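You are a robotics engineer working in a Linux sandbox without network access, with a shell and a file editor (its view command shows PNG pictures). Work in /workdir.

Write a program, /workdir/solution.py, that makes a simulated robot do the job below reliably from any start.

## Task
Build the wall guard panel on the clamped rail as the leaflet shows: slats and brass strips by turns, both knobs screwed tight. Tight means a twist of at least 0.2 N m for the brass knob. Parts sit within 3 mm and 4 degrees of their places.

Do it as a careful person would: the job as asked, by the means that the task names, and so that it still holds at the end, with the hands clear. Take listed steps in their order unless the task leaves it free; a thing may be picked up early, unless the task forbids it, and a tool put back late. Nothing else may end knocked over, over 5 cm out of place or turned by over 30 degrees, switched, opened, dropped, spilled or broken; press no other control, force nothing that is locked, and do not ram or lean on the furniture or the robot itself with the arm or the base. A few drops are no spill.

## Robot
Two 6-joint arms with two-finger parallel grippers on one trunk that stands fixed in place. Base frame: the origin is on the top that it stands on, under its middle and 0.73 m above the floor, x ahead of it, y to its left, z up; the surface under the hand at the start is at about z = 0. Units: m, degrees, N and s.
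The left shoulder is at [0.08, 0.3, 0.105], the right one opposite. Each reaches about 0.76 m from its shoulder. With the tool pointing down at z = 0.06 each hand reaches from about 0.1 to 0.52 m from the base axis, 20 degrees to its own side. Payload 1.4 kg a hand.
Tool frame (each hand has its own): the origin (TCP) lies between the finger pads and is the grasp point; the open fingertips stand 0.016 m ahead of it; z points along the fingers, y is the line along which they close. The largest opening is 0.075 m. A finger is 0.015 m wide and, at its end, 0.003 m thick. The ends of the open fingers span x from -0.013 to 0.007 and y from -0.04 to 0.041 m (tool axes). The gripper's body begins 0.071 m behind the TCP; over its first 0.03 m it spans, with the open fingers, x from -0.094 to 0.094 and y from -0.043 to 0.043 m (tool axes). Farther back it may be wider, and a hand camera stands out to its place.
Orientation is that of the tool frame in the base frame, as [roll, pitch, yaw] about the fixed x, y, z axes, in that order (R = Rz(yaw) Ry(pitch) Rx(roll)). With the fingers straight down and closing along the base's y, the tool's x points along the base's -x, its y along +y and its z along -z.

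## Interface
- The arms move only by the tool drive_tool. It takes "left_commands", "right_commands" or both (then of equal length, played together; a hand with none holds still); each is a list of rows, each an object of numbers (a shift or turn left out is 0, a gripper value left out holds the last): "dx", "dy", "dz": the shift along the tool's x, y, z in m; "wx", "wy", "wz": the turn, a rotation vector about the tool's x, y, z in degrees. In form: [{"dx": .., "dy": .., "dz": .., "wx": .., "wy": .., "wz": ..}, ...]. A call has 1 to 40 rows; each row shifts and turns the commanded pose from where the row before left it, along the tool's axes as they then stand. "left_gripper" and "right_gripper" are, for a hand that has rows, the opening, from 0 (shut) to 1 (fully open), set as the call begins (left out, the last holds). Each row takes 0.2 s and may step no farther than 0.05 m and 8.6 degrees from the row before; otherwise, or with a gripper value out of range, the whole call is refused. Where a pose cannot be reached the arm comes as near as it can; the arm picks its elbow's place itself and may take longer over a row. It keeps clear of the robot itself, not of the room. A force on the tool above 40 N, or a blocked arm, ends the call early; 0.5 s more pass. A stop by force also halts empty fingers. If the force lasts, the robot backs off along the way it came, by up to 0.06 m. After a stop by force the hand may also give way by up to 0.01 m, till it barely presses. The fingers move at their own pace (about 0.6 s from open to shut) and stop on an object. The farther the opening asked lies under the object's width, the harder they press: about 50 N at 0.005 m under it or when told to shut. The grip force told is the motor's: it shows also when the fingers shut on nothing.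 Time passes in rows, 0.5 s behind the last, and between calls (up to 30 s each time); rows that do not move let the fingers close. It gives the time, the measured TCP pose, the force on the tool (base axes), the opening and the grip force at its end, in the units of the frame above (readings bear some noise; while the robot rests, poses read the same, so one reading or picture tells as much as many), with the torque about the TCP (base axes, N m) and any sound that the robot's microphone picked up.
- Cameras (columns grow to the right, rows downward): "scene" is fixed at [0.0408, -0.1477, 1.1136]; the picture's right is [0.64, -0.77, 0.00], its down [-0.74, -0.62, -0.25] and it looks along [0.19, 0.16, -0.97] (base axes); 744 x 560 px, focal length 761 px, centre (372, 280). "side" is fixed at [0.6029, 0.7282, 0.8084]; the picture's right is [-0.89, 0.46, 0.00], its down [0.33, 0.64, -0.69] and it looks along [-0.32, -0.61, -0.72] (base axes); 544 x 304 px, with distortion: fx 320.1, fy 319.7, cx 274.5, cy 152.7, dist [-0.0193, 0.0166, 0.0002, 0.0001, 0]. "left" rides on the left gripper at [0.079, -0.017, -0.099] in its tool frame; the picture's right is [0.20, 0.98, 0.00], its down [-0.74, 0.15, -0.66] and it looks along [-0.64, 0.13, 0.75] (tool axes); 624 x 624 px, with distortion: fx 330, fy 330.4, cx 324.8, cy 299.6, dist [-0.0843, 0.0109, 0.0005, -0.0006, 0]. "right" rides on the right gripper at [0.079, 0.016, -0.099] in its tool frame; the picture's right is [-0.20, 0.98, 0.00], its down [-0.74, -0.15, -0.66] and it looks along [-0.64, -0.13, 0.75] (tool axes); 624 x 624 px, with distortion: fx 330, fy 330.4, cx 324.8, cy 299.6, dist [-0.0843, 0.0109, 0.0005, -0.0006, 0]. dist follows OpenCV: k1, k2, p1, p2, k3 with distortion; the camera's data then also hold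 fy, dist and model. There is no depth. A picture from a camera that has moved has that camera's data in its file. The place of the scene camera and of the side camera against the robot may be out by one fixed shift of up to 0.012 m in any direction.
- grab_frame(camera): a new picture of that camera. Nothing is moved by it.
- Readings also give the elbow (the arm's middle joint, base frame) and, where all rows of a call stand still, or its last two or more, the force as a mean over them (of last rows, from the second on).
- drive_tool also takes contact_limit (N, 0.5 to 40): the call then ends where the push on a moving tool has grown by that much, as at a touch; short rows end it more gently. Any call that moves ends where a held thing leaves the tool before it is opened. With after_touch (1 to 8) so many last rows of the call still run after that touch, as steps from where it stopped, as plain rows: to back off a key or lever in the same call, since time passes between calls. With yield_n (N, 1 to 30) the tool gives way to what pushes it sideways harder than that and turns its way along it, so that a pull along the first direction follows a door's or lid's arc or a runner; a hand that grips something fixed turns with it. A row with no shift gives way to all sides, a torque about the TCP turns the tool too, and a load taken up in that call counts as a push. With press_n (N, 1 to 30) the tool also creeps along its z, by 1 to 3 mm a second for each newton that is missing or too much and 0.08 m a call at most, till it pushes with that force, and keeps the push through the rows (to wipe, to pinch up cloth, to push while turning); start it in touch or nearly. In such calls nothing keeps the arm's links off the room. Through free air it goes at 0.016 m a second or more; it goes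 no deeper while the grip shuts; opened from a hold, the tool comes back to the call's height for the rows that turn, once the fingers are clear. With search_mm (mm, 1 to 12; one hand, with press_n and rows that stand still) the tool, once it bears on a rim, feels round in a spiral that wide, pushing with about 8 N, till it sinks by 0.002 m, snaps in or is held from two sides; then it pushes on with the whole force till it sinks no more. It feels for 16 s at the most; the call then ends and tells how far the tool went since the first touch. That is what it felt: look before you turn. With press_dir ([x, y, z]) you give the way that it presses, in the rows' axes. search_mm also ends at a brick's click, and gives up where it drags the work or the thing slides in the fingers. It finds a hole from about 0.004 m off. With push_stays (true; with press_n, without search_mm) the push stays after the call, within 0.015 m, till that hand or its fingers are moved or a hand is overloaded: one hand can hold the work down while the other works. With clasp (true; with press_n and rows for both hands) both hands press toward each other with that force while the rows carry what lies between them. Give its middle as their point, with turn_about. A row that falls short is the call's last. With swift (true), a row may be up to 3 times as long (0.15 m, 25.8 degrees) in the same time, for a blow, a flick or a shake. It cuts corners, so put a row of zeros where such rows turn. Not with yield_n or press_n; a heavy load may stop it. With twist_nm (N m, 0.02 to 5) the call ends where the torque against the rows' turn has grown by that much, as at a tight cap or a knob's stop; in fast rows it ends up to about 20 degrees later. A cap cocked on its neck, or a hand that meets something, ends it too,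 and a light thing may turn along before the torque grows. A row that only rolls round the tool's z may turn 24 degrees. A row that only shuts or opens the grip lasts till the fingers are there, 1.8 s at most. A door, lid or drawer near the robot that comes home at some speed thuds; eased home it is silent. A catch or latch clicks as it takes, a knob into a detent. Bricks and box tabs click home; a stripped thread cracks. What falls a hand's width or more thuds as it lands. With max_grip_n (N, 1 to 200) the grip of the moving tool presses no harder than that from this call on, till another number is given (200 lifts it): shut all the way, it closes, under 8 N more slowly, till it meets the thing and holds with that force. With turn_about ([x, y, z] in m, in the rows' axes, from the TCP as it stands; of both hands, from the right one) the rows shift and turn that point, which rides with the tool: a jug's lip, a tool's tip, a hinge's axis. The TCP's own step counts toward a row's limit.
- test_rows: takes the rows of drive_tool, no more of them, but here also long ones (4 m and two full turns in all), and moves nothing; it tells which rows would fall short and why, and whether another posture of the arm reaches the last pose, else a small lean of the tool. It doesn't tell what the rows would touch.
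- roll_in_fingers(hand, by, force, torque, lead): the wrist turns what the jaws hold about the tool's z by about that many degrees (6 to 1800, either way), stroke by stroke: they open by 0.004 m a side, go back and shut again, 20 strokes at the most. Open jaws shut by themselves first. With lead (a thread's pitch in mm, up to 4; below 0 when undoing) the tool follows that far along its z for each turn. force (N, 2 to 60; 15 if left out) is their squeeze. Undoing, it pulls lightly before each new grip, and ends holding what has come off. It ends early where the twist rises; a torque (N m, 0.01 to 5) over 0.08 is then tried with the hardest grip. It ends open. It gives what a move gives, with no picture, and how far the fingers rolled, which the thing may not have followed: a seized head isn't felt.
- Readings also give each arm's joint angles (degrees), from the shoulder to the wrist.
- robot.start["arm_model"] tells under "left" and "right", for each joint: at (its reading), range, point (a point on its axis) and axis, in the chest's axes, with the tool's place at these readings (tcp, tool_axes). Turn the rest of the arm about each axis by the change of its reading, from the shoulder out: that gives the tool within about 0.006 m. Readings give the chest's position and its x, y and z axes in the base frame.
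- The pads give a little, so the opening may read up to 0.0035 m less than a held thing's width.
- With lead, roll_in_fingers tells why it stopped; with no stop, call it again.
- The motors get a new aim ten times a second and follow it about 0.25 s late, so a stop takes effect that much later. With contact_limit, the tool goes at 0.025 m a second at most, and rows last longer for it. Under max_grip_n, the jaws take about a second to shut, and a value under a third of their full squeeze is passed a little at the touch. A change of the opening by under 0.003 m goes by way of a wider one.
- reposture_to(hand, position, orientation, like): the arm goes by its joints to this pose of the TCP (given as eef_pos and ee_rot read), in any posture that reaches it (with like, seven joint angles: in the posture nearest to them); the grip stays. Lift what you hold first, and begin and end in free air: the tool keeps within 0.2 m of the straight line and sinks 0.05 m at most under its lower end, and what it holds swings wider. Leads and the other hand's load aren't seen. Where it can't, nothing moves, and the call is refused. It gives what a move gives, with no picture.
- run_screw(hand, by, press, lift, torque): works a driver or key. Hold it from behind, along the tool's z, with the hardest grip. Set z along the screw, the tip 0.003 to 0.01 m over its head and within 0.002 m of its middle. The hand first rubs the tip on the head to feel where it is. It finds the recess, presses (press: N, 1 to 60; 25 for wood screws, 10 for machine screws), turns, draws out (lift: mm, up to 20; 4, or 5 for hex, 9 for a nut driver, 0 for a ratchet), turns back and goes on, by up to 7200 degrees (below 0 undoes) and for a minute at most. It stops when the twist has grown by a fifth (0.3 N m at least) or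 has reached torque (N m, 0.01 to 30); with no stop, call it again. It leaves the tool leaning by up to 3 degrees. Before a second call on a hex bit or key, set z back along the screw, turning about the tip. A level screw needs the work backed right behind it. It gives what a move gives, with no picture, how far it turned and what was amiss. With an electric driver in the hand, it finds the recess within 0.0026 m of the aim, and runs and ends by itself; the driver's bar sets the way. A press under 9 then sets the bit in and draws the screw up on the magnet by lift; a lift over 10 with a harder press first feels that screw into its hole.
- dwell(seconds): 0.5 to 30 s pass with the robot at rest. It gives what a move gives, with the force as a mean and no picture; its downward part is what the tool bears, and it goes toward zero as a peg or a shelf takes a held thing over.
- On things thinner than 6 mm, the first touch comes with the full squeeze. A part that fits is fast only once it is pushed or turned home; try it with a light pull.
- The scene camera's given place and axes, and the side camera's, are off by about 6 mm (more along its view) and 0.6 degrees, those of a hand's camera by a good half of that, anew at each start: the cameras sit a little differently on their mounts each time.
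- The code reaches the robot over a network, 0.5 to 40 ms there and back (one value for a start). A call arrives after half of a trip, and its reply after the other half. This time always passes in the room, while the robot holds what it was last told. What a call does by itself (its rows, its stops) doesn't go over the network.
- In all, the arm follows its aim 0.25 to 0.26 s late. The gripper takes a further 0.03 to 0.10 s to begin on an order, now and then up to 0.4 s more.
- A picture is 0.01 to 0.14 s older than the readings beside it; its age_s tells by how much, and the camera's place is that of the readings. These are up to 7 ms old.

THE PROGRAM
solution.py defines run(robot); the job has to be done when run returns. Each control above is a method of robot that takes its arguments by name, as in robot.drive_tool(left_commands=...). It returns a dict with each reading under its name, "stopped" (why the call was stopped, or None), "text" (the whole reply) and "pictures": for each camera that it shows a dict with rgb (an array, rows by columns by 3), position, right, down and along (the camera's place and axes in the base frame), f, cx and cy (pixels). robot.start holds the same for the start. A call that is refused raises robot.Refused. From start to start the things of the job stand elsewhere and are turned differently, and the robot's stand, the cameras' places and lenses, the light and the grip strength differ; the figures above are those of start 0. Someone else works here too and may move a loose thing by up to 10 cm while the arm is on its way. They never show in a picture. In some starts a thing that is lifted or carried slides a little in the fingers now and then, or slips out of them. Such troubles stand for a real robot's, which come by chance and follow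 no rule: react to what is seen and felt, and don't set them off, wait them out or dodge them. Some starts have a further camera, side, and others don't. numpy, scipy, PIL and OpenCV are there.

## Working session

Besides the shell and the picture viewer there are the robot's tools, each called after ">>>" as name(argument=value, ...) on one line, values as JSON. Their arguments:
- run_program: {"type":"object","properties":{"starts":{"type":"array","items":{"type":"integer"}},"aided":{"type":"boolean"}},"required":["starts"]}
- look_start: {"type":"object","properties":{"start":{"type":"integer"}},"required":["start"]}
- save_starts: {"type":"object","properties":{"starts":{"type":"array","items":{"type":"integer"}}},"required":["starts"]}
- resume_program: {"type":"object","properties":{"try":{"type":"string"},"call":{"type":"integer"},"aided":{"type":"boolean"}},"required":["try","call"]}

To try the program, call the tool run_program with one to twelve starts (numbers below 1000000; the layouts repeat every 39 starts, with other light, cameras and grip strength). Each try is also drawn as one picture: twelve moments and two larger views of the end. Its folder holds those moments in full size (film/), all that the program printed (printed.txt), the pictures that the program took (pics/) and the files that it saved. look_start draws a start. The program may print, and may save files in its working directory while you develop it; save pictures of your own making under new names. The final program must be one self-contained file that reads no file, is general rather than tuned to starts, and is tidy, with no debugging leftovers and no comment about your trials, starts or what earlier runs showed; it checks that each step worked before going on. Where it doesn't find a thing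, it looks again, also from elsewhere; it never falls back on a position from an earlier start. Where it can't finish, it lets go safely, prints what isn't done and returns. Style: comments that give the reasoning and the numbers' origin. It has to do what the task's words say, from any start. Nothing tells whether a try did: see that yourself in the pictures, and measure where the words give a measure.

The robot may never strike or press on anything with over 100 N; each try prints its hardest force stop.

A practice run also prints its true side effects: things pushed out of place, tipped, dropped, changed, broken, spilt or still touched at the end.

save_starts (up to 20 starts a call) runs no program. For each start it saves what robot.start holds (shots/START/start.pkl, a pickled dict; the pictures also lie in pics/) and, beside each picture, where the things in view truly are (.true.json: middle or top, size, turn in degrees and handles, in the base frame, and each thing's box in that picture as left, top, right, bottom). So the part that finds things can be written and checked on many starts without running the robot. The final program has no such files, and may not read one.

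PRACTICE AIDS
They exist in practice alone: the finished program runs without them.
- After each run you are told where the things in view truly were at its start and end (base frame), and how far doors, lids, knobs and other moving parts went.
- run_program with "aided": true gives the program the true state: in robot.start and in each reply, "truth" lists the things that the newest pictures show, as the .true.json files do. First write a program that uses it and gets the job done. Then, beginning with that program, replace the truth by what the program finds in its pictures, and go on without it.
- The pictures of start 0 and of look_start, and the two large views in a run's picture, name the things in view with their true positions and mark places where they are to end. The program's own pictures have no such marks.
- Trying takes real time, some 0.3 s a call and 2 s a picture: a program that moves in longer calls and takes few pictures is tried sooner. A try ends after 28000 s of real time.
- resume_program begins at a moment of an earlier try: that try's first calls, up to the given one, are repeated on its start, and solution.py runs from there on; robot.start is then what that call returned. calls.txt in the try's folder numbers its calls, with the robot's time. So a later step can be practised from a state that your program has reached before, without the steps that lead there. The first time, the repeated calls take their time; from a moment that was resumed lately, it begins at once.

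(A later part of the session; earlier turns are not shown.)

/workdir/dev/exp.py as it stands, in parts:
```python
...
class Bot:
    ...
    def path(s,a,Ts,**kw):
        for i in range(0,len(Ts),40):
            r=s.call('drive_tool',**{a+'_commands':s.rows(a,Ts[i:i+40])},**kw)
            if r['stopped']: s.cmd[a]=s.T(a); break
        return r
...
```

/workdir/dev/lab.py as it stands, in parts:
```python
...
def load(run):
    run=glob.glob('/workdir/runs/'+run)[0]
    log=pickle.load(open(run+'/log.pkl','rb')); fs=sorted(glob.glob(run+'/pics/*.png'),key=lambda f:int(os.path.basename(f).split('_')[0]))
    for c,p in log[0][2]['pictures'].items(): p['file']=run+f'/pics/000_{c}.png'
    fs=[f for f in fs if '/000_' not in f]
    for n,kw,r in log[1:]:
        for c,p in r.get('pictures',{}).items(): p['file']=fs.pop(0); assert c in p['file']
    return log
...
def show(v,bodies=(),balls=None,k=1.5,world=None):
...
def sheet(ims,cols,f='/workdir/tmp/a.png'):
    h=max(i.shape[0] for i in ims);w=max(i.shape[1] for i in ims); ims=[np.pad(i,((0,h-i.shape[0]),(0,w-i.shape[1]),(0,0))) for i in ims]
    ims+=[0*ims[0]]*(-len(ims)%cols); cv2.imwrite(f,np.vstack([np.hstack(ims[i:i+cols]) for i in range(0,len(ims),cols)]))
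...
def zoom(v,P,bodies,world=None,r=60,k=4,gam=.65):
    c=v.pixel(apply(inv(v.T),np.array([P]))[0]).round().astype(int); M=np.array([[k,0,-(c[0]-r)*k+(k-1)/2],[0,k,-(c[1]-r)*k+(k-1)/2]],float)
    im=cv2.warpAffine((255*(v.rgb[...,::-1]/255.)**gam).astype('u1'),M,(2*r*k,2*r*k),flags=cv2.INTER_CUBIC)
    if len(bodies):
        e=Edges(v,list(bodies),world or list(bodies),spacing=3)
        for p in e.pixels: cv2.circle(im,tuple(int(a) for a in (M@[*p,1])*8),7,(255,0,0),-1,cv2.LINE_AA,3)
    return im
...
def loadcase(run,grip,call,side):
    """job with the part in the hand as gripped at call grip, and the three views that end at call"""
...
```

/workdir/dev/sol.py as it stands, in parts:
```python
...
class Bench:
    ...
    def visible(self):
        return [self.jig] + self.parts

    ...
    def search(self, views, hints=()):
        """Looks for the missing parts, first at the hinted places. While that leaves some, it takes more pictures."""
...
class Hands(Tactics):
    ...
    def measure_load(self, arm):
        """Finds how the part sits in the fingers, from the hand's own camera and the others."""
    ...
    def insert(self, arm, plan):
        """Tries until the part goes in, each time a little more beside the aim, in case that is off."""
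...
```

```bash
cd /workdir; sed -n '/^1058 /,/^1124 /p;/^1234 /,/^1260 /p' runs/025_start95/notes.txt | grep -av wide | cut -c1-120 | head -60; cat > tmp/z4.py <<'E'
import sys; sys.path.insert(0,'/workdir/dev')
from lab import *
ims=[]
for g,c in ((891,911),(891,934),(1203,1224)):
    job,arm,V,log=loadcase('025_start95',g,c,0); it=iter(V); job.picture=lambda cam:next(it); sol.note=lambda *a:None
    job.measure_load(arm); P=arm.load.T[:3,3]
    ims+=[zoom(V[0],P,[arm.load,job.jig],job.visible(),r=75,k=3),zoom(V[1],P,[arm.load,job.jig],job.visible(),r=45,k=5),cv2.resize(show(V[1],job.visible(),k=1),(450,450))]
sheet(ims,3)
E
python tmp/z4.py
```

```text
1058 2157s load  l w25.8 g50 F[-0.9 -0.1 -2.5] T[-1 -2  3] 0.59/70 e0.00/0 [-0.6  2.6 -0.  -3.7 -1.4  0.1] l1.2 r1.6 s2.
1064 2163s load  l w25.8 g50 F[ 0.5 -0.8 -0.1] T[ 2 -1  2] 0.77/82 e0.00/0 [ 0.3 -0.4 -0.  -3.1 -0.6  0.7] l1.2 r1.7 s2.
1064 2163s lined [-3.6 -0.7  1.2]
1069 2167s load  l w25.8 g50 F[-0.7 -0.1 -1.2] T[ 1 -3  2] 0.52/85 e0.00/0 [ 0.1 -0.8 -0.  -1.7 -1.4  0.8] l0.7 r1.6 s2.
1069 2167s lined [-1.8 -1.7  0.3]
1071 2173s tip   [-0.7 -1.2 -0.3  0.  -0.2  9.5] l w25.8 g50 F[-0.1 -0.4  2.6] T[ 0 11  4]
1072 2181s turn  [-1.1 -2.  -0.   1.9 -3.   9.6] l w25.8 g50 F[-0.1  0.5  0.6] T[1 0 2]
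1073 2184s pull  [-0.1 -0.5 -0.1  0.3  0.6 10.7] l w25.8 g50 F[-0.2 -0.1 -1.2] T[ 4 -2  0]
1079 2195s load  l w25.8 g50 F[-0.3 -0.7  0.1] T[1 2 0] 0.56/90 e0.00/0 [ 0.1 -0.7 -0.  -1.5 -0.1  0.4] l1.4 r1.6 s2.1
1079 2195s lined [-2.5  0.  -0.7]
1082 2202s tip   [-1.2 -1.5 -0.1  0.5 -0.6 11.7] l w25.8 g50 F[-0.1 -0.4  4. ] T[-1  5  2]
1083 2210s turn  [-0.7 -1.4  0.   4.7 -3.8  2.1] l w25.8 g50 F[ 0.5 -1.2 -1.2] T[-6  1  3]
1084 2212s pull  [ 0.1 -0.3 -0.  -0.1 -0.3 12.4] l w25.8 g50 F[-0.8 -0.1 -1.5] T[2 0 1]
1089 2222s load  l w25.8 g50 F[ 0.4 -0.5 -0.1] T[0 5 1] 0.54/84 e0.00/0 [-0.  -0.  -0.  -0.3 -0.4 -0. ] l1.1 r1.5 s2.1
1089 2222s lined [-0.7 -0.3 -1.2]
1091 2228s tip   [-1.3 -1.7 -0.   0.5 -0.5 13.7] l w25.8 g50 F[-0.2 -0.4  3.6] T[1 8 1]
1092 2236s turn  [-1.4 -2.6  0.2  2.7 -3.1 13.4] l w25.8 g50 F[-1.4  0.3  1.5] T[0 2 2]
1093 2239s pull  [-0.  -0.4  0.   0.1 -0.1 12.3] l w25.8 g50 F[-0.7  0.1 -0.6] T[-1 -1  0]
1098 2248s load  l w25.8 g50 F[ 0.8 -1.2 -1. ] T[-1 -1  2] 0.55/81 e0.00/0 [-0.1 -0.3  0.  -0.7 -0.9  0.1] l0.9 r1.5 s2.
1098 2248s lined [-1.1 -1.  -0.8]
1100 2254s tip   [-1.6 -2.2  0.2  0.1  0.2 15.8] l w25.8 g50 F[-1.1 -0.4  4.6] T[-2  7  0]
1101 2262s turn  [-1.2 -2.1  0.2  5.4 -3.4  5.4] l w25.8 g50 F[-0.6 -0.5 -0.7] T[ 2 -4  4]
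1102 2265s pull  [-0.2 -0.5 -0.1 -0.2  0.2 14. ] l w25.8 g50 F[ 0.   0.5 -0.4] T[ 3 -1 -1]
1108 2276s load  l w25.8 g50 F[ 0.3  0.5 -1.5] T[ 0  2 -2] 0.59/78 e0.00/0 [-0.1  0.3 -0.1  0.1  1.   0.1] l1.5 r1.5 s2.
1108 2276s lined [-0.6  1.3 -0.7]
1111 2283s tip   [-1.2 -2.5  0.2  0.7  0.5 17.8] l w25.8 g50 F[-0.9  0.3  3.2] T[3 2 1]
1112 2291s turn  [-1.  -1.8  0.1  3.6 -2.6  7.3] l w25.8 g50 F[ 0.7 -1.1  0.2] T[-2 -2  3]
1113 2294s pull  [ 0.  -0.1 -0.  -1.2  0.6 12.8] l w25.8 g50 F[-0.5  1.3 -0.7] T[-2 -1  0]
1118 2303s load  l w25.8 g50 F[ 0.1 -0.4  0.9] T[-1  0  1] 0.75/93 e0.00/0 [ 0.  -0.5 -0.  -0.1 -0.4  0. ] l1.0 r1.4 s2.
1118 2303s lined [-0.  -0.4 -0.6]
1121 2311s tip   [-1.8 -2.5 -0.1  0.5 -0.1 19.6] l w25.8 g50 F[-0.6  0.6  5.2] T[-1  5 -2]
1122 2319s turn  [-1.3 -2.5  0.5  6.  -3.3  9.2] l w25.8 g50 F[-0.9  0.1  1.4] T[3 1 3]
1123 2322s pull  [ 0.1 -0.2 -0.2  0.4  0.1 11.2] l w25.8 g50 F[-0.7 -0.3 -1.3] T[ 2  0 -2]
Setback: the knob does not take the thread
   at 1124
1130 2337s load  l w25.8 g50 F[-1.1  0.6 -0.7] T[ 0 -2 -2] 0.53/70 e0.00/0 [ 0.1 -0.3 -0.  -0.4 -0.1  0.5] l1.0 r1.0 s2.
1136 2348s load  l w25.8 g50 F[ 0.6  0.5 -0.5] T[0 0 1] 0.80/93 e0.00/0 [ 0.6  1.1  0.  -1.1 -0.1  0.3] l0.5 r1.0 s4.9
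1138 2354s set   [-0.2 -0.1  0.3  1.1 -0.8  1.1] l w25.8 g50 F[-0.3 -0.1 -1.1] T[2 3 3]
1194 2452s again ('knob', '0.62/372 e0.00/0') | 0.62/372 e0.00/0
1194 2452s found 15 ('knob', [389.0, 96.0, 9.0], [0.98, 0.99, 0.84, 0.84, 0.86, 0.86, 0.92, 0.85, 0.87, 0.85, 0.85, 0.84
SNAP 1194
1199 2494s take  knob [-36. 160.  10.] l3.3(t40/40 u1 w26 fall0) 0.78/78 e0.00/0 [ 0.   0.   0.   1.  -1.4  0.3] l0.5
1203 2501s grip  l w25.5 g50 F[ 0.   1.3 -0.1] T[ 1 -4 -1]
1210 2512s load  l w25.5 g50 F[-0.1  1.   0.4] T[ 0  9 -1] 0.74/145 e0.00/0 [-0.3  1.7  0.1 -0.4  1.7  0.3] l1.5 r1.2 s1
1215 2518s load  l w25.5 g50 F[ 0.3  0.1 -1.4] T[-7  3  3] 0.75/124 e0.00/0 [ 0.3 -0.9 -0.1  0.4 -0.9 -0.6] l0.9 r1.2 s1
1215 2518s lined [ 0.1 -0.9 -2.4]
1217 2523s tip   [-0.5 -1.2  0.1  0.9 -0.4  7.5] l w25.5 g50 F[ 0.4 -1.1  2.4] T[4 3 0]
1218 2530s turn  [-0.7 -1.1  0.3  0.6 -2.8  7. ] l w25.5 g49 F[-1.6  1.   0.7] T[ 0 -4  4]
1219 2533s pull  [ 0.  -0.1  0.  -0.2 -0.2 12.7] l w25.5 g50 F[-0.1 -0.2 -0.2] T[ 4 -2  2]
1224 2543s load  l w25.5 g51 F[ 1.2 -0.1 -0.4] T[-2  2 -3] 0.75/131 e0.00/0 [-0.  -0.1  0.  -0.1  0.1 -0.1] l1.1 r1.2 s1
1224 2543s lined [-0.5 -0.6 -0.5]
1227 2549s tip   [-1.1 -1.1 -0.2  0.5 -0.5  9.3] l w25.5 g50 F[0.4 0.3 2.5] T[ 0  0 -1]
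1228 2557s turn  [-1.  -1.8  0.1  1.  -2.6  9.1] l w25.5 g50 F[-0.4 -0.2  1.7] T[-2 -6  4]
1229 2560s pull  [-0.1 -0.5 -0.  -0.9  0.2 13.7] l w25.5 g50 F[-0.5 -0.4 -1.2] T[ 2 -1 -3]
1234 2570s load  l w25.5 g50 F[ 0.4 -0.4 -0.5] T[ 0 -1 -2] 0.76/129 e0.00/0 [-0.1  0.6  0.   0.4  0.5 -0.5] l1.6 r1.1 s1
1234 2570s load  l w25.5 g50 F[ 0.4 -0.4 -0.5] T[ 0 -1 -2] 0.76/129 e0.00/0 [-0.1  0.6  0.   0.4  0.5 -0.5] l1.6 r1.1 s1
1234 2570s lined [-0.2  0.3 -0.9]
1234 2570s lined [-0.2  0.3 -0.9]
1236 2576s tip   [-1.  -1.5  0.2  1.3 -0.4 10.7] l w25.5 g49 F[0.1 0.2 2.2] T[ 2  2 -1]
1236 2576s tip   [-1.  -1.5  0.2  1.3 -0.4 10.7] l w25.5 g49 F[0.1 0.2 2.2] T[ 2  2 -1]
```

View /workdir/tmp/a.png

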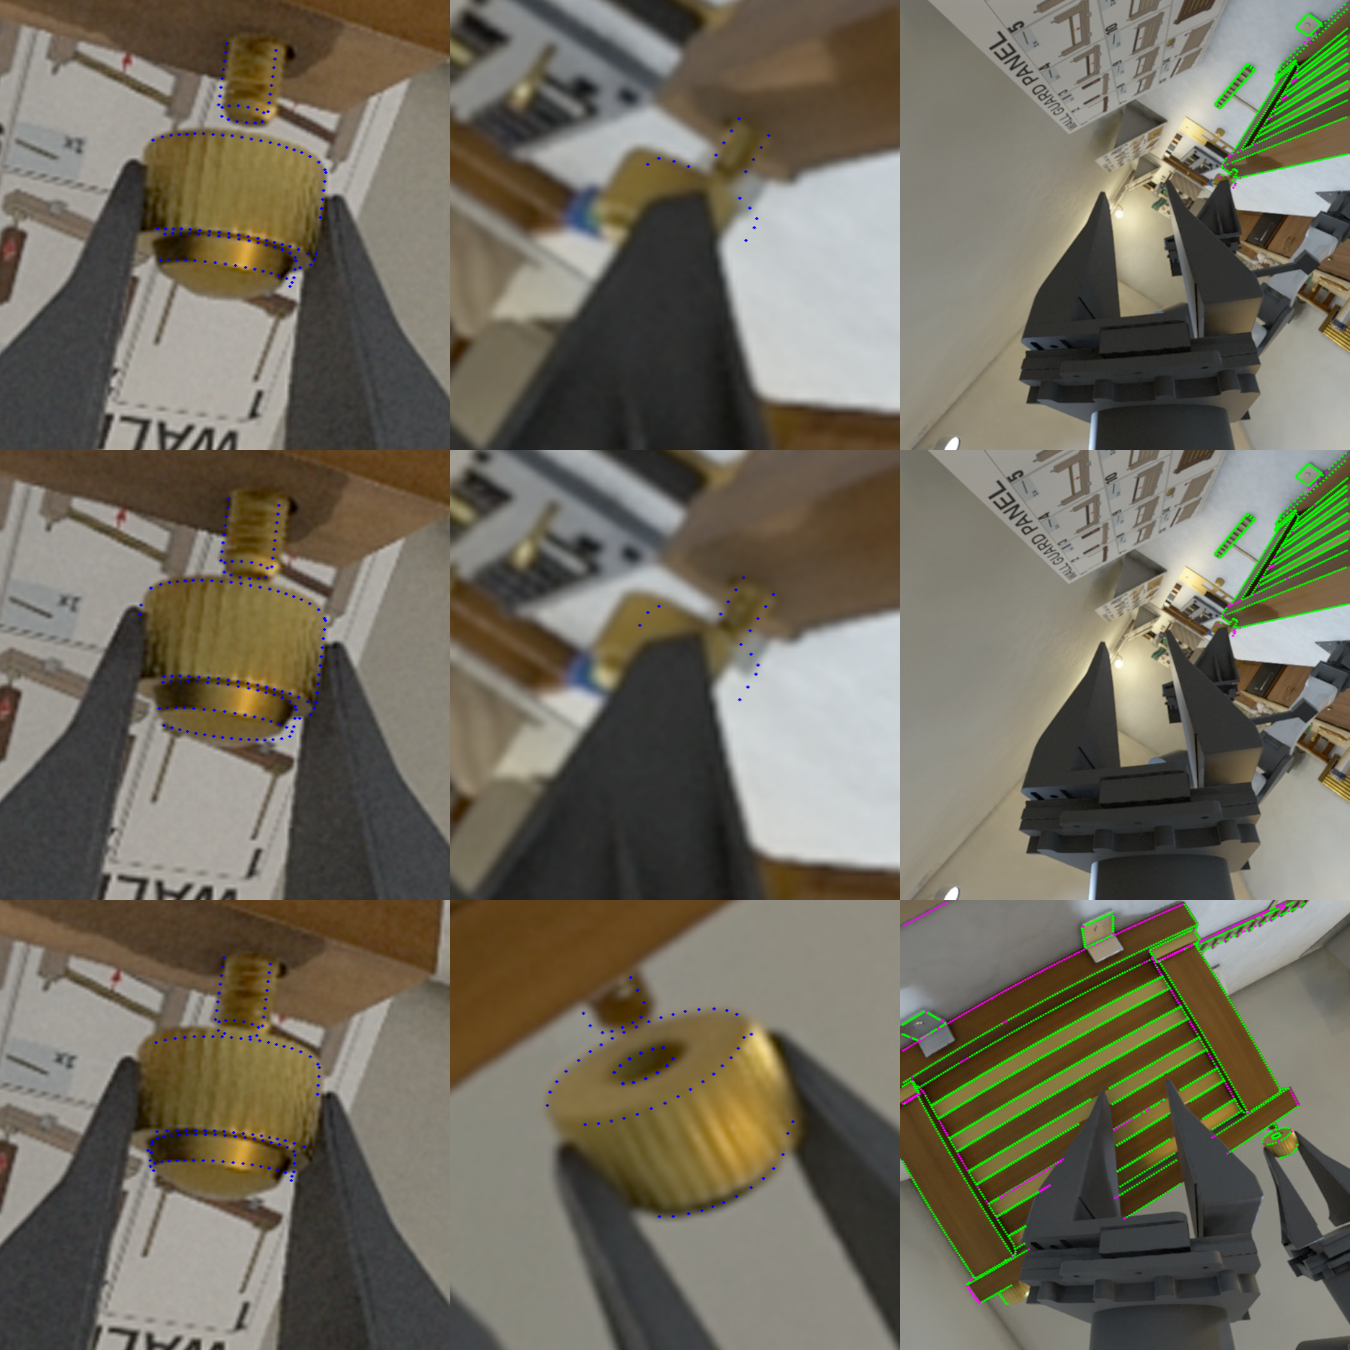

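```bash
cd /workdir; cat > tmp/kn.py <<'E'
import re,sys,glob
for f in sorted(sum([glob.glob(f'/workdir/runs/{a}*/notes.txt') for a in sys.argv[1:]],[])):
    on=False; o=''
    for l in open(f):
        t=l.split()
        if len(t)<4: continue
        B=[[float(x) for x in b.split()] for b in re.findall(r'\[([-\d. ]+)\]',l)]
        if t[2]=='take':
            if on: print(o)
            on='knob' in l; d=[0,0,0]; o=f.split('/')[3][:12]+' '+t[0]+' '+re.search(r' ([lr])[\d.]+\((t\S+)',l).expand(r'\1 \2')
        if not on: continue
        if t[2]=='load': d=[a+b for a,b in zip(d,B[-1][3:])]; n=re.search(r'/(\d+) e',l).group(1)
        if t[2]=='tip': o+=f' | n{n} d{d[0]:.1f},{d[1]:.1f},{d[2]:.1f} z{B[0][5]}'
        if t[2]=='turn': o+=f'>{B[0][5]}({B[0][3]},{B[0][4]})'
        if t[2]=='pull': o+=' OK' if B[0][5]<6 else ''
    if on: print(o)
E
python tmp/kn.py 019 02 | cut -c1-330
```

```text
019_start24 535 l t15/10
019_start24 594 l t15/10
019_start24 652 l t20/15
019_start36 58 l t7/30
019_start36 119 l t6/30
019_start36 179 l t6/30
019_start36 239 l t7/30
019_start38 59 l t3/5
019_start4 227 l t4/5
019_start4 285 r t5/5
019_start4 307 l t34/35
019_start4 363 l t30/35
020_start0 218 r t47/35
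020_start0 277 r t35/35 | n66 d-0.3,1.7,0.7 z4.9>4.4(1.2,0.0) OK>-0.9(0.5,1.0)>-0.9(0.7,1.4)>0.3(0.5,1.4)>0.4(0.9,1.2)>-0.0(-0.0,1.5)>-1.1(1.1,1.4)>-0.0(1.3,0.8)>-1.3(1.0,0.7)>-0.2(0.1,1.3)>-1.4(1.6,0.7)>-0.3(0.5,1.3)>-0.4(1.3,0.8)>-0.2(-0.7,1.9)>-1.0(0.2,1.6)>1.1(0.3,1.7)>0.8(0.4,1.6)>0.4(-1.4,2.2)>0.1(1.2,1.3)>0.5(0.4,1.8)>0.0
020_start1 311 l t21/40 | n114 d-0.8,-1.5,2.5 z5.9>5.7(-0.9,1.7) OK>0.3(-0.1,0.3)>-0.6(0.2,0.6)>0.1(-0.0,-0.3)>0.3(0.3,0.4)>-0.1(0.2,-0.6)>0.4(0.2,-0.3)>0.9(0.2,-0.9)>-0.4(0.0,-0.1)>-0.4(0.4,0.2)>-0.5(0.4,-0.2)>-0.1(0.2,-0.2)>0.9(-0.2,-0.9)>-1.5(-0.5,0.7)>0.2(0.3,-1.1)>0.1(-0.3,-1.5)>-1.1(0.2,-0.9)>-0.2(-0.0,-0.7)>0.2(0.2,-0.3)>
020_start14 201 l t35/35 | n96 d0.8,0.7,0.3 z4.8>4.4(0.7,-0.1) OK>-0.5(0.8,0.4)>-0.5(0.9,0.4)>-0.5(0.2,0.1)>-0.6(0.8,0.8)>-0.1(1.0,-0.2)>-0.6(0.8,0.4)>-0.1(1.2,-0.8)>0.1(0.8,-0.2)>0.1(0.5,-0.8)>-0.4(0.8,0.8)>-0.6(0.9,0.3)>-0.3(0.8,-0.1)>0.4(0.6,0.0)>-0.4(0.7,-0.2)>0.5(0.9,1.2)>-0.3(0.7,0.7)>0.5(0.8,0.1)>0.4(0.8,0.1)>0.8(1.0,-0.2
020_start21 420 r t35/35 | n65 d-0.5,2.4,2.5 z6.4>6.0(0.2,-0.4) OK>0.1(-0.3,-1.5)>-0.9(0.3,-1.1)>-1.4(-0.8,-0.1)>0.6(-0.2,-0.3)>0.2(0.1,-0.5)>-0.3(0.4,-1.2)>0.3(-0.4,-0.3)>-0.2(-0.5,-0.5)>0.0(0.1,-0.8)>-0.8(-0.4,-0.1)>0.0(0.2,-0.7)>-0.3(-0.8,-0.2)>-0.1(-0.2,-1.1)>-0.9(-0.5,-0.2)>-0.4(-0.6,-0.1)>-0.3(-1.2,-0.9)>-1.0(-0.8,-0.3)>0.
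020_start27 229 l t18/40 | n87 d-0.3,-0.8,0.0 z4.0>3.5(-0.3,0.8) OK>-1.3(0.1,1.6)>1.0(0.3,0.5)>-0.8(0.2,0.4)>0.6(0.3,0.7)>-0.7(0.5,-0.8)>-0.8(0.4,0.2)>-1.2(0.4,1.3)>-0.1(0.5,0.6)>-0.7(0.5,1.4)>-1.1(0.6,0.6)>-1.1(0.2,1.3)>-0.2(0.9,0.1)>0.2(0.0,1.6)>1.1(0.8,-0.4)>-0.2(0.9,-0.2)>-1.6(0.7,-0.3)>-0.6(0.5,0.8)>-2.3(-0.6,1.1)>-0.5(-0.4
020_start5 272 l t35/35 | n86 d-0.4,-1.3,1.5 z5.6>5.3(-0.5,1.9) OK>0.7(0.6,1.6)>0.6(0.8,-0.4)>0.7(0.6,1.0)>-0.1(0.8,1.1)>0.2(0.5,0.9)>-0.4(0.7,0.6)>-0.8(0.6,1.3)>-0.8(0.3,0.1)>-1.0(0.9,0.5)>-0.2(0.7,1.0)>-0.4(1.1,-0.0)>-1.1(0.7,1.4)>-0.9(0.9,0.4)>-0.8(0.9,0.9)>0.1(0.7,0.6)>-0.9(0.7,0.3)>0.1(-0.3,0.7)>-0.0(0.3,0.8)>-0.1(0.6,1.1)>
022_start46 427 l t30/30
022_start46 449 l t30/30
022_start48 780 r t35/35 | n134 d0.4,3.4,0.8 z4.7>4.2(1.5,-0.7) OK
022_start48 913 l t35/35 | n84 d0.5,-0.3,1.8 z5.4>5.0(-0.7,1.1) OK
022_start63 1000 l t30/30 | n79 d3.1,-0.6,0.1 z4.6>4.3(-0.0,2.1) OK
022_start63 1150 r t35/35 | n59 d-1.6,-1.2,1.0 z4.8>4.1(-0.4,-0.7) OK
025_start80 1009 l t14/35 | n93 d1.1,-1.8,0.5 z4.3>3.8(-0.7,0.4) OK
025_start80 1146 r t40/40 | n83 d-0.1,0.4,1.7 z5.4>5.0(1.0,-0.1) OK
025_start84 797 l t31/55 | n64 d-0.2,0.0,0.6 z3.9>3.8(0.9,0.2) OK
025_start84 941 r t35/35 | n128 d-1.5,2.3,1.7 z5.2>4.9(1.8,0.3) OK
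025_start85 1135 l t35/35 | n90 d0.1,-1.1,0.8 z5.1>5.2(-1.3,0.5) OK
025_start85 1278 r t40/40
025_start95 742 r t35/35 | n124 d-4.4,2.4,0.8 z4.8>4.2(0.5,0.3) OK
025_start95 887 l t40/40 | n83 d-8.1,-3.5,1.8 z9.4>9.3(3.1,-1.7) | n68 d-9.0,-3.7,1.9 z11.1>2.3(1.8,-5.4) | n78 d-9.1,-3.7,1.9 z13.2>2.7(2.8,-3.5) | n85 d-9.2,-3.2,2.4 z15.4>15.5(3.0,-3.6) | n79 d-9.1,-3.1,2.4 z17.5>6.9(3.0,-4.6) | n74 d-9.7,-4.2,2.3 z19.5>8.6(4.5,-4.2)
025_start95 1046 l t40/40 | n85 d-8.5,-3.4,1.6 z9.5>9.6(1.9,-3.0) | n90 d-10.0,-3.5,2.0 z11.7>2.1(4.7,-3.8) | n84 d-10.3,-3.9,2.0 z13.7>13.4(2.7,-3.1) | n81 d-11.0,-4.8,2.1 z15.8>5.4(5.4,-3.4) | n78 d-10.9,-3.8,2.2 z17.8>7.3(3.6,-2.6) | n93 d-11.0,-4.2,2.2 z19.6>9.2(6.0,-3.3)
025_start95 1199 l t40/40 | n124 d0.0,0.8,-0.3 z7.5>7.0(0.6,-2.8) | n131 d-0.1,0.9,-0.4 z9.3>9.1(1.0,-2.6) | n129 d0.3,1.4,-0.9 z10.7>10.5(2.4,-2.2) | n124 d-0.9,0.1,-0.4 z9.4>9.1(0.0,-1.1) OK
```

```bash
cd /workdir; ls; wc src/*.py; cat src/20_shapes.py
```

```text
build.py
dev
pics
runs
shots
solution.py
src
src_019
src_020
src_022
src_024
src_025
start0
tmp
   114    519   3832 src/10_base.py
   184   1311   9638 src/20_shapes.py
   286   2057  16363 src/30_vision.py
   195   1450  11030 src/35_search.py
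   332   2590  19162 src/40_arm.py
   125    906   6914 src/50_space.py
   302   2308  17576 src/55_plan.py
   274   1654  14092 src/60_bench.py
    73    506   4394 src/65_choose.py
   458   2873  24258 src/70_job.py
  2343  16174 127259 total


# --------------------------------------------------------------------------------------- shapes
# Sizes are those of the kit and its jig, measured from calibrated close-ups, and are given in mm.

PLAIN, TEAK, BRASS, TAN, HOLE, PAPER = range(6)
WARMTH = np.array([0, 2, 2, 1, 2, 0])       # how far each is from the table's grey towards orange


class Hull:
    """A convex piece of a shape."""

    def __init__(self, corners, material):
        hull = ConvexHull(np.asarray(corners) * MM)
        self.corners, self.material = hull.points[hull.vertices], material
        self.planes = hull.equations[np.unique(hull.equations.round(6) + 0.0, axis=0, return_index=True)[1]]
        on = np.abs(self.corners @ self.planes[:, :3].T + self.planes[:, 3]) < 1e-6
        i, j = np.nonzero(np.triu(on.astype(int) @ on.T >= 2, 1))
        self.edges = np.stack([self.corners[i], self.corners[j]], 1)

    def hit(self, origin, rays):
        """Where the rays enter (inf for a miss) and the normal there."""
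        slope = rays @ self.planes[:, :3].T
        slope = np.where(np.abs(slope) < 1e-12, 1e-12, slope)
        reach = -(self.planes[:, :3] @ origin + self.planes[:, 3]) / slope
        entries = np.where(slope < 0, reach, -np.inf)
        entry, leave = entries.max(1), np.where(slope > 0, reach, np.inf).min(1)
        return np.where((entry < leave) & (entry > 0), entry, np.inf), self.planes[entries.argmax(1), :3]

    def outline(self, origin):
        return self.edges


def block(x, y, z, material):
    return Hull(grid(x, y, z), material)


class Round:
    """An upright cylinder as a piece of a shape."""

    def __init__(self, x, y, radius, z, material):
        self.centre, self.radius, self.z = np.array([x, y]) * MM, radius * MM, np.array(z) * MM
        self.material = material
        self.corners = grid([x - radius, x + radius], [y - radius, y + radius], z) * MM
        # The rims as 16 chords, drawn 1.3 % wider so that on average they lie on the circle.
        ring = self.around(np.linspace(0, 2 * np.pi, 17), 1.013)
        self.rims = np.concatenate([np.stack([ring[:-1, k], ring[1:, k]], 1) for k in (0, 1)])

    def around(self, angles, scale=1.0):
        """Lines along the side, at these angles."""
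        xy = self.centre + scale * self.radius * np.c_[np.cos(angles), np.sin(angles)]
        return np.stack([np.c_[xy, np.full(len(xy), z)] for z in self.z], 1)

    def hit(self, origin, rays):
        start = origin[:2] - self.centre
        a, b = (rays[:, :2] ** 2).sum(1) + 1e-12, rays[:, :2] @ start
        root = np.sqrt(np.maximum(b * b - a * (start @ start - self.radius ** 2), 0))
        rise = np.where(np.abs(rays[:, 2]) < 1e-9, 1e-9, rays[:, 2])
        caps = (self.z - origin[2]) / rise[:, None]
        side, cap = (-b - root) / a, caps.min(1)
        entry = np.maximum(side, cap)
        normal = np.where((cap > side)[:, None], np.outer(-np.sign(rise), [0, 0, 1]),
                          np.c_[(start + side[:, None] * rays[:, :2]) / self.radius, 0 * rise])
        return np.where((entry < np.minimum((root - b) / a, caps.max(1))) & (entry > 0), entry, np.inf), normal

    def outline(self, origin):
        start = origin[:2] - self.centre
        if norm(start) < 1.05 * self.radius:
            return self.rims
        # The side lines are moved a little towards the eye, to the depth at which rays just inside them end.
        angles = np.arctan2(start[1], start[0]) + np.array([-1, 1]) * (np.arccos(self.radius / norm(start)) - 0.2)
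        return np.concatenate([self.rims, self.around(angles, 1 / np.cos(0.2))])


class Kind:
    """A shape: the pieces that cameras see, and the boxes that the arms keep clear of."""

    def __init__(self, name, pieces, boxes=None):
        self.name, self.pieces, self.material = name, pieces, pieces[0].material
        corners = np.concatenate([piece.corners for piece in pieces])
        self.corners = grid(*zip(corners.min(0), corners.max(0)))
        self.boxes = np.array(boxes) * MM if boxes else np.stack([corners.min(0), corners.max(0)], 1)[None]
        self.box_corners = np.array([grid(*box) for box in self.boxes])
        self.half = self.boxes[0, :, 1]

    def distance(self, points, box):
        """Distance from a box that is given by its three ranges; negative inside. Round things have round boxes."""
        if isinstance(self.pieces[0], Round):
            points = np.stack([norm(points[..., :2]), 0 * points[..., 0], points[..., 2]], -1)
        beyond = np.maximum(box[:, 0] - points, points - box[:, 1])
        return norm(np.maximum(beyond, 0)) + np.minimum(beyond.max(-1), 0)


class Body:
    """A thing in the room. A part counts as built in once it has been seen in its place."""

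    def __init__(self, kind, T):
        self.kind, self.T, self.built, self.staged = kind, T, False, False
        self.mishaps = []       # (arm, grasp) of the tries that went wrong while it lay there

    def distance(self, points):
        local = apply(inv(self.T), points)
        return np.min([self.kind.distance(local, box) for box in self.kind.boxes], 0)

    def doubt(self, sway, move):
        """Covariance of its pose when, about its own axes, its ends may sway and its middle move by so much."""
        levers = np.maximum(np.roll(self.kind.half, 1), np.roll(self.kind.half, 2))
        if self.kind.half[0] > 0.1:     # a bar lies on one of its faces, so it is not free to roll
            levers[0] = levers[1]
        axes = linalg.block_diag(self.T[:3, :3], self.T[:3, :3])
        return axes @ spread(sway / levers, move) @ axes.T


def stile_pieces():
    """The groove, 8 deep and 11 wide, faces +x and is flared to 18 at both ends; the bore is 3 off centre."""
    cheeks = [Hull([[x, side * y, end * z] for x in (10, 17.8) for end in (1, -1)
                    for y, z in ((13.8, 75.8), (9, 75.8), (5.5, 70))], TEAK) for side in (1, -1)]
    bore = [Round(-3, 0, 4.7, (end * 75.8, end * 75.85), HOLE) for end in (1, -1)]
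    return [block((-17.8, 10), (-13.8, 13.8), (-75.8, 75.8), TEAK)] + cheeks + bore


def jig_kind():
    """The clamped rail (along y, its middle on the table at the origin) and all that is fixed around it.
    What stands on the table seems to begin 1 mm above it, where its shadow ends."""
    pieces = [block((-20.6, 20.6), (-149.6, 149.6), (1, 22.2), TEAK), block((-133.4, -97.7), (-130, 130), (1, 5.6), TAN)]
    boxes = [((-21, 21), (-150, 150), (0, 22)), ((-133, -97), (-130, 130), (0, 6))]
    for side in (1, -1):
        def across(near, far):
            return sorted((side * near, side * far))

        pieces += [Round(0, side * 128, 3.5, (22, 203), BRASS), block((-17, 17), across(144, 146.5), (22, 33), BRASS)]
        boxes += [((-4, 4), across(124, 132), (0, 204)),                # rod
                  ((-18, 18), across(104, 147), (0, 34)),               # socket
                  ((-45, 45), across(58, 82), (0, 3)),                  # clamps
                  ((-24, 24), across(58, 82), (0, 18)),
                  ((-119, -111), across(101, 109), (0, 24))]            # peg of the holder
        for other in (1, -1):
            rack = (other * 75 - 28.4, other * 75 - 11.8), across(192.5, 368.5)
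            pieces += [block((other * 15, other * 16.5), across(104.3, 144), (22, 33.3), BRASS),
                       block((other * 23.4, other * 44), across(58, 82), (2.2, 2.5), PLAIN),
                       block(*rack, (1.6, 4.9), TAN)]
            boxes.append(rack + ((0, 13),))
    return Kind('clamped rail', pieces, boxes)


def bar(name, length, width, height, material, *holes):
    """Rounded corners make a bar look 0.3 mm slimmer on each side than it is."""
    half = np.array([length, width, height]) / 2
    return Kind(name, [block(*np.outer(half - 0.3, [-1, 1]), material), *holes], [np.outer(half, [-1, 1])])


def furniture(name, *boxes):
    return Kind(name, [block(*box, PLAIN) for box in boxes], boxes)


def column(name, *tiers):
    """Cylinders (radius, height) that stand on one spot."""
    return Kind(name, [Round(0, 0, radius, (0, height), PLAIN) for radius, height in tiers],
                [((-radius, radius), (-radius, radius), (0, height)) for radius, height in tiers])


JIG = jig_kind()
TABLE = furniture('table', ((-900, 900), (-900, 1500), (-99, 0)))
# From the rail's middle: the walls to the right and behind, and the things of the job to the left.
ROOM = furniture('room', ((-900, 900), (-900, -486), (0, 1500)), ((375, 900), (-900, 1500), (0, 1500)),
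                 ((-110, 30), (468, 540), (0, 24)), ((-250, 340), (535, 1500), (0, 60)), ((140, 340), (640, 1500), (0, 300)))
PANEL = furniture('finished panel', ((-16, 16), (-150, 150), (0, 194)))
LEAFLET = furniture('leaflet', ((0, 60), (-330, 330), (0, 360)))
STILE = Kind('stile', stile_pieces())
SLAT = bar('slat', 228, 10, 18, TEAK)
STRIP = bar('brass strip', 228, 10, 12, BRASS)
RAIL = bar('top rail', 300, 32, 18, TEAK, *[Round(x, 0, 4.7, (end * 8.7, end * 8.75), HOLE)
                                            for x in (128, -128) for end in (1, -1)])
KNOB = Kind('knob', [Round(0, 0, 12.8, (-9.4, 3.2), BRASS), Round(0, 0, 10.2, (3.2, 6.7), BRASS), Round(0, 0, 4, (-9.45, -9.4), HOLE)],
            [((-13, 13), (-13, 13), (-10, 10))])
KIT = {STILE: 2, SLAT: 5, STRIP: 5, RAIL: 1, KNOB: 2}


def ball_chain(kind):
    """Balls (x, y, z, radius) that cover a part."""
    half = np.sort(kind.half)
    end = np.where(kind.half == half[2], half[2] - half[0] / 2, 0) * (half[2] > 0.05)
    count = int(2 * norm(end) / half[1]) + 1
    return np.c_[np.linspace(-end, end, count), np.full(count, 1.05 * norm(half[:2]))]
```

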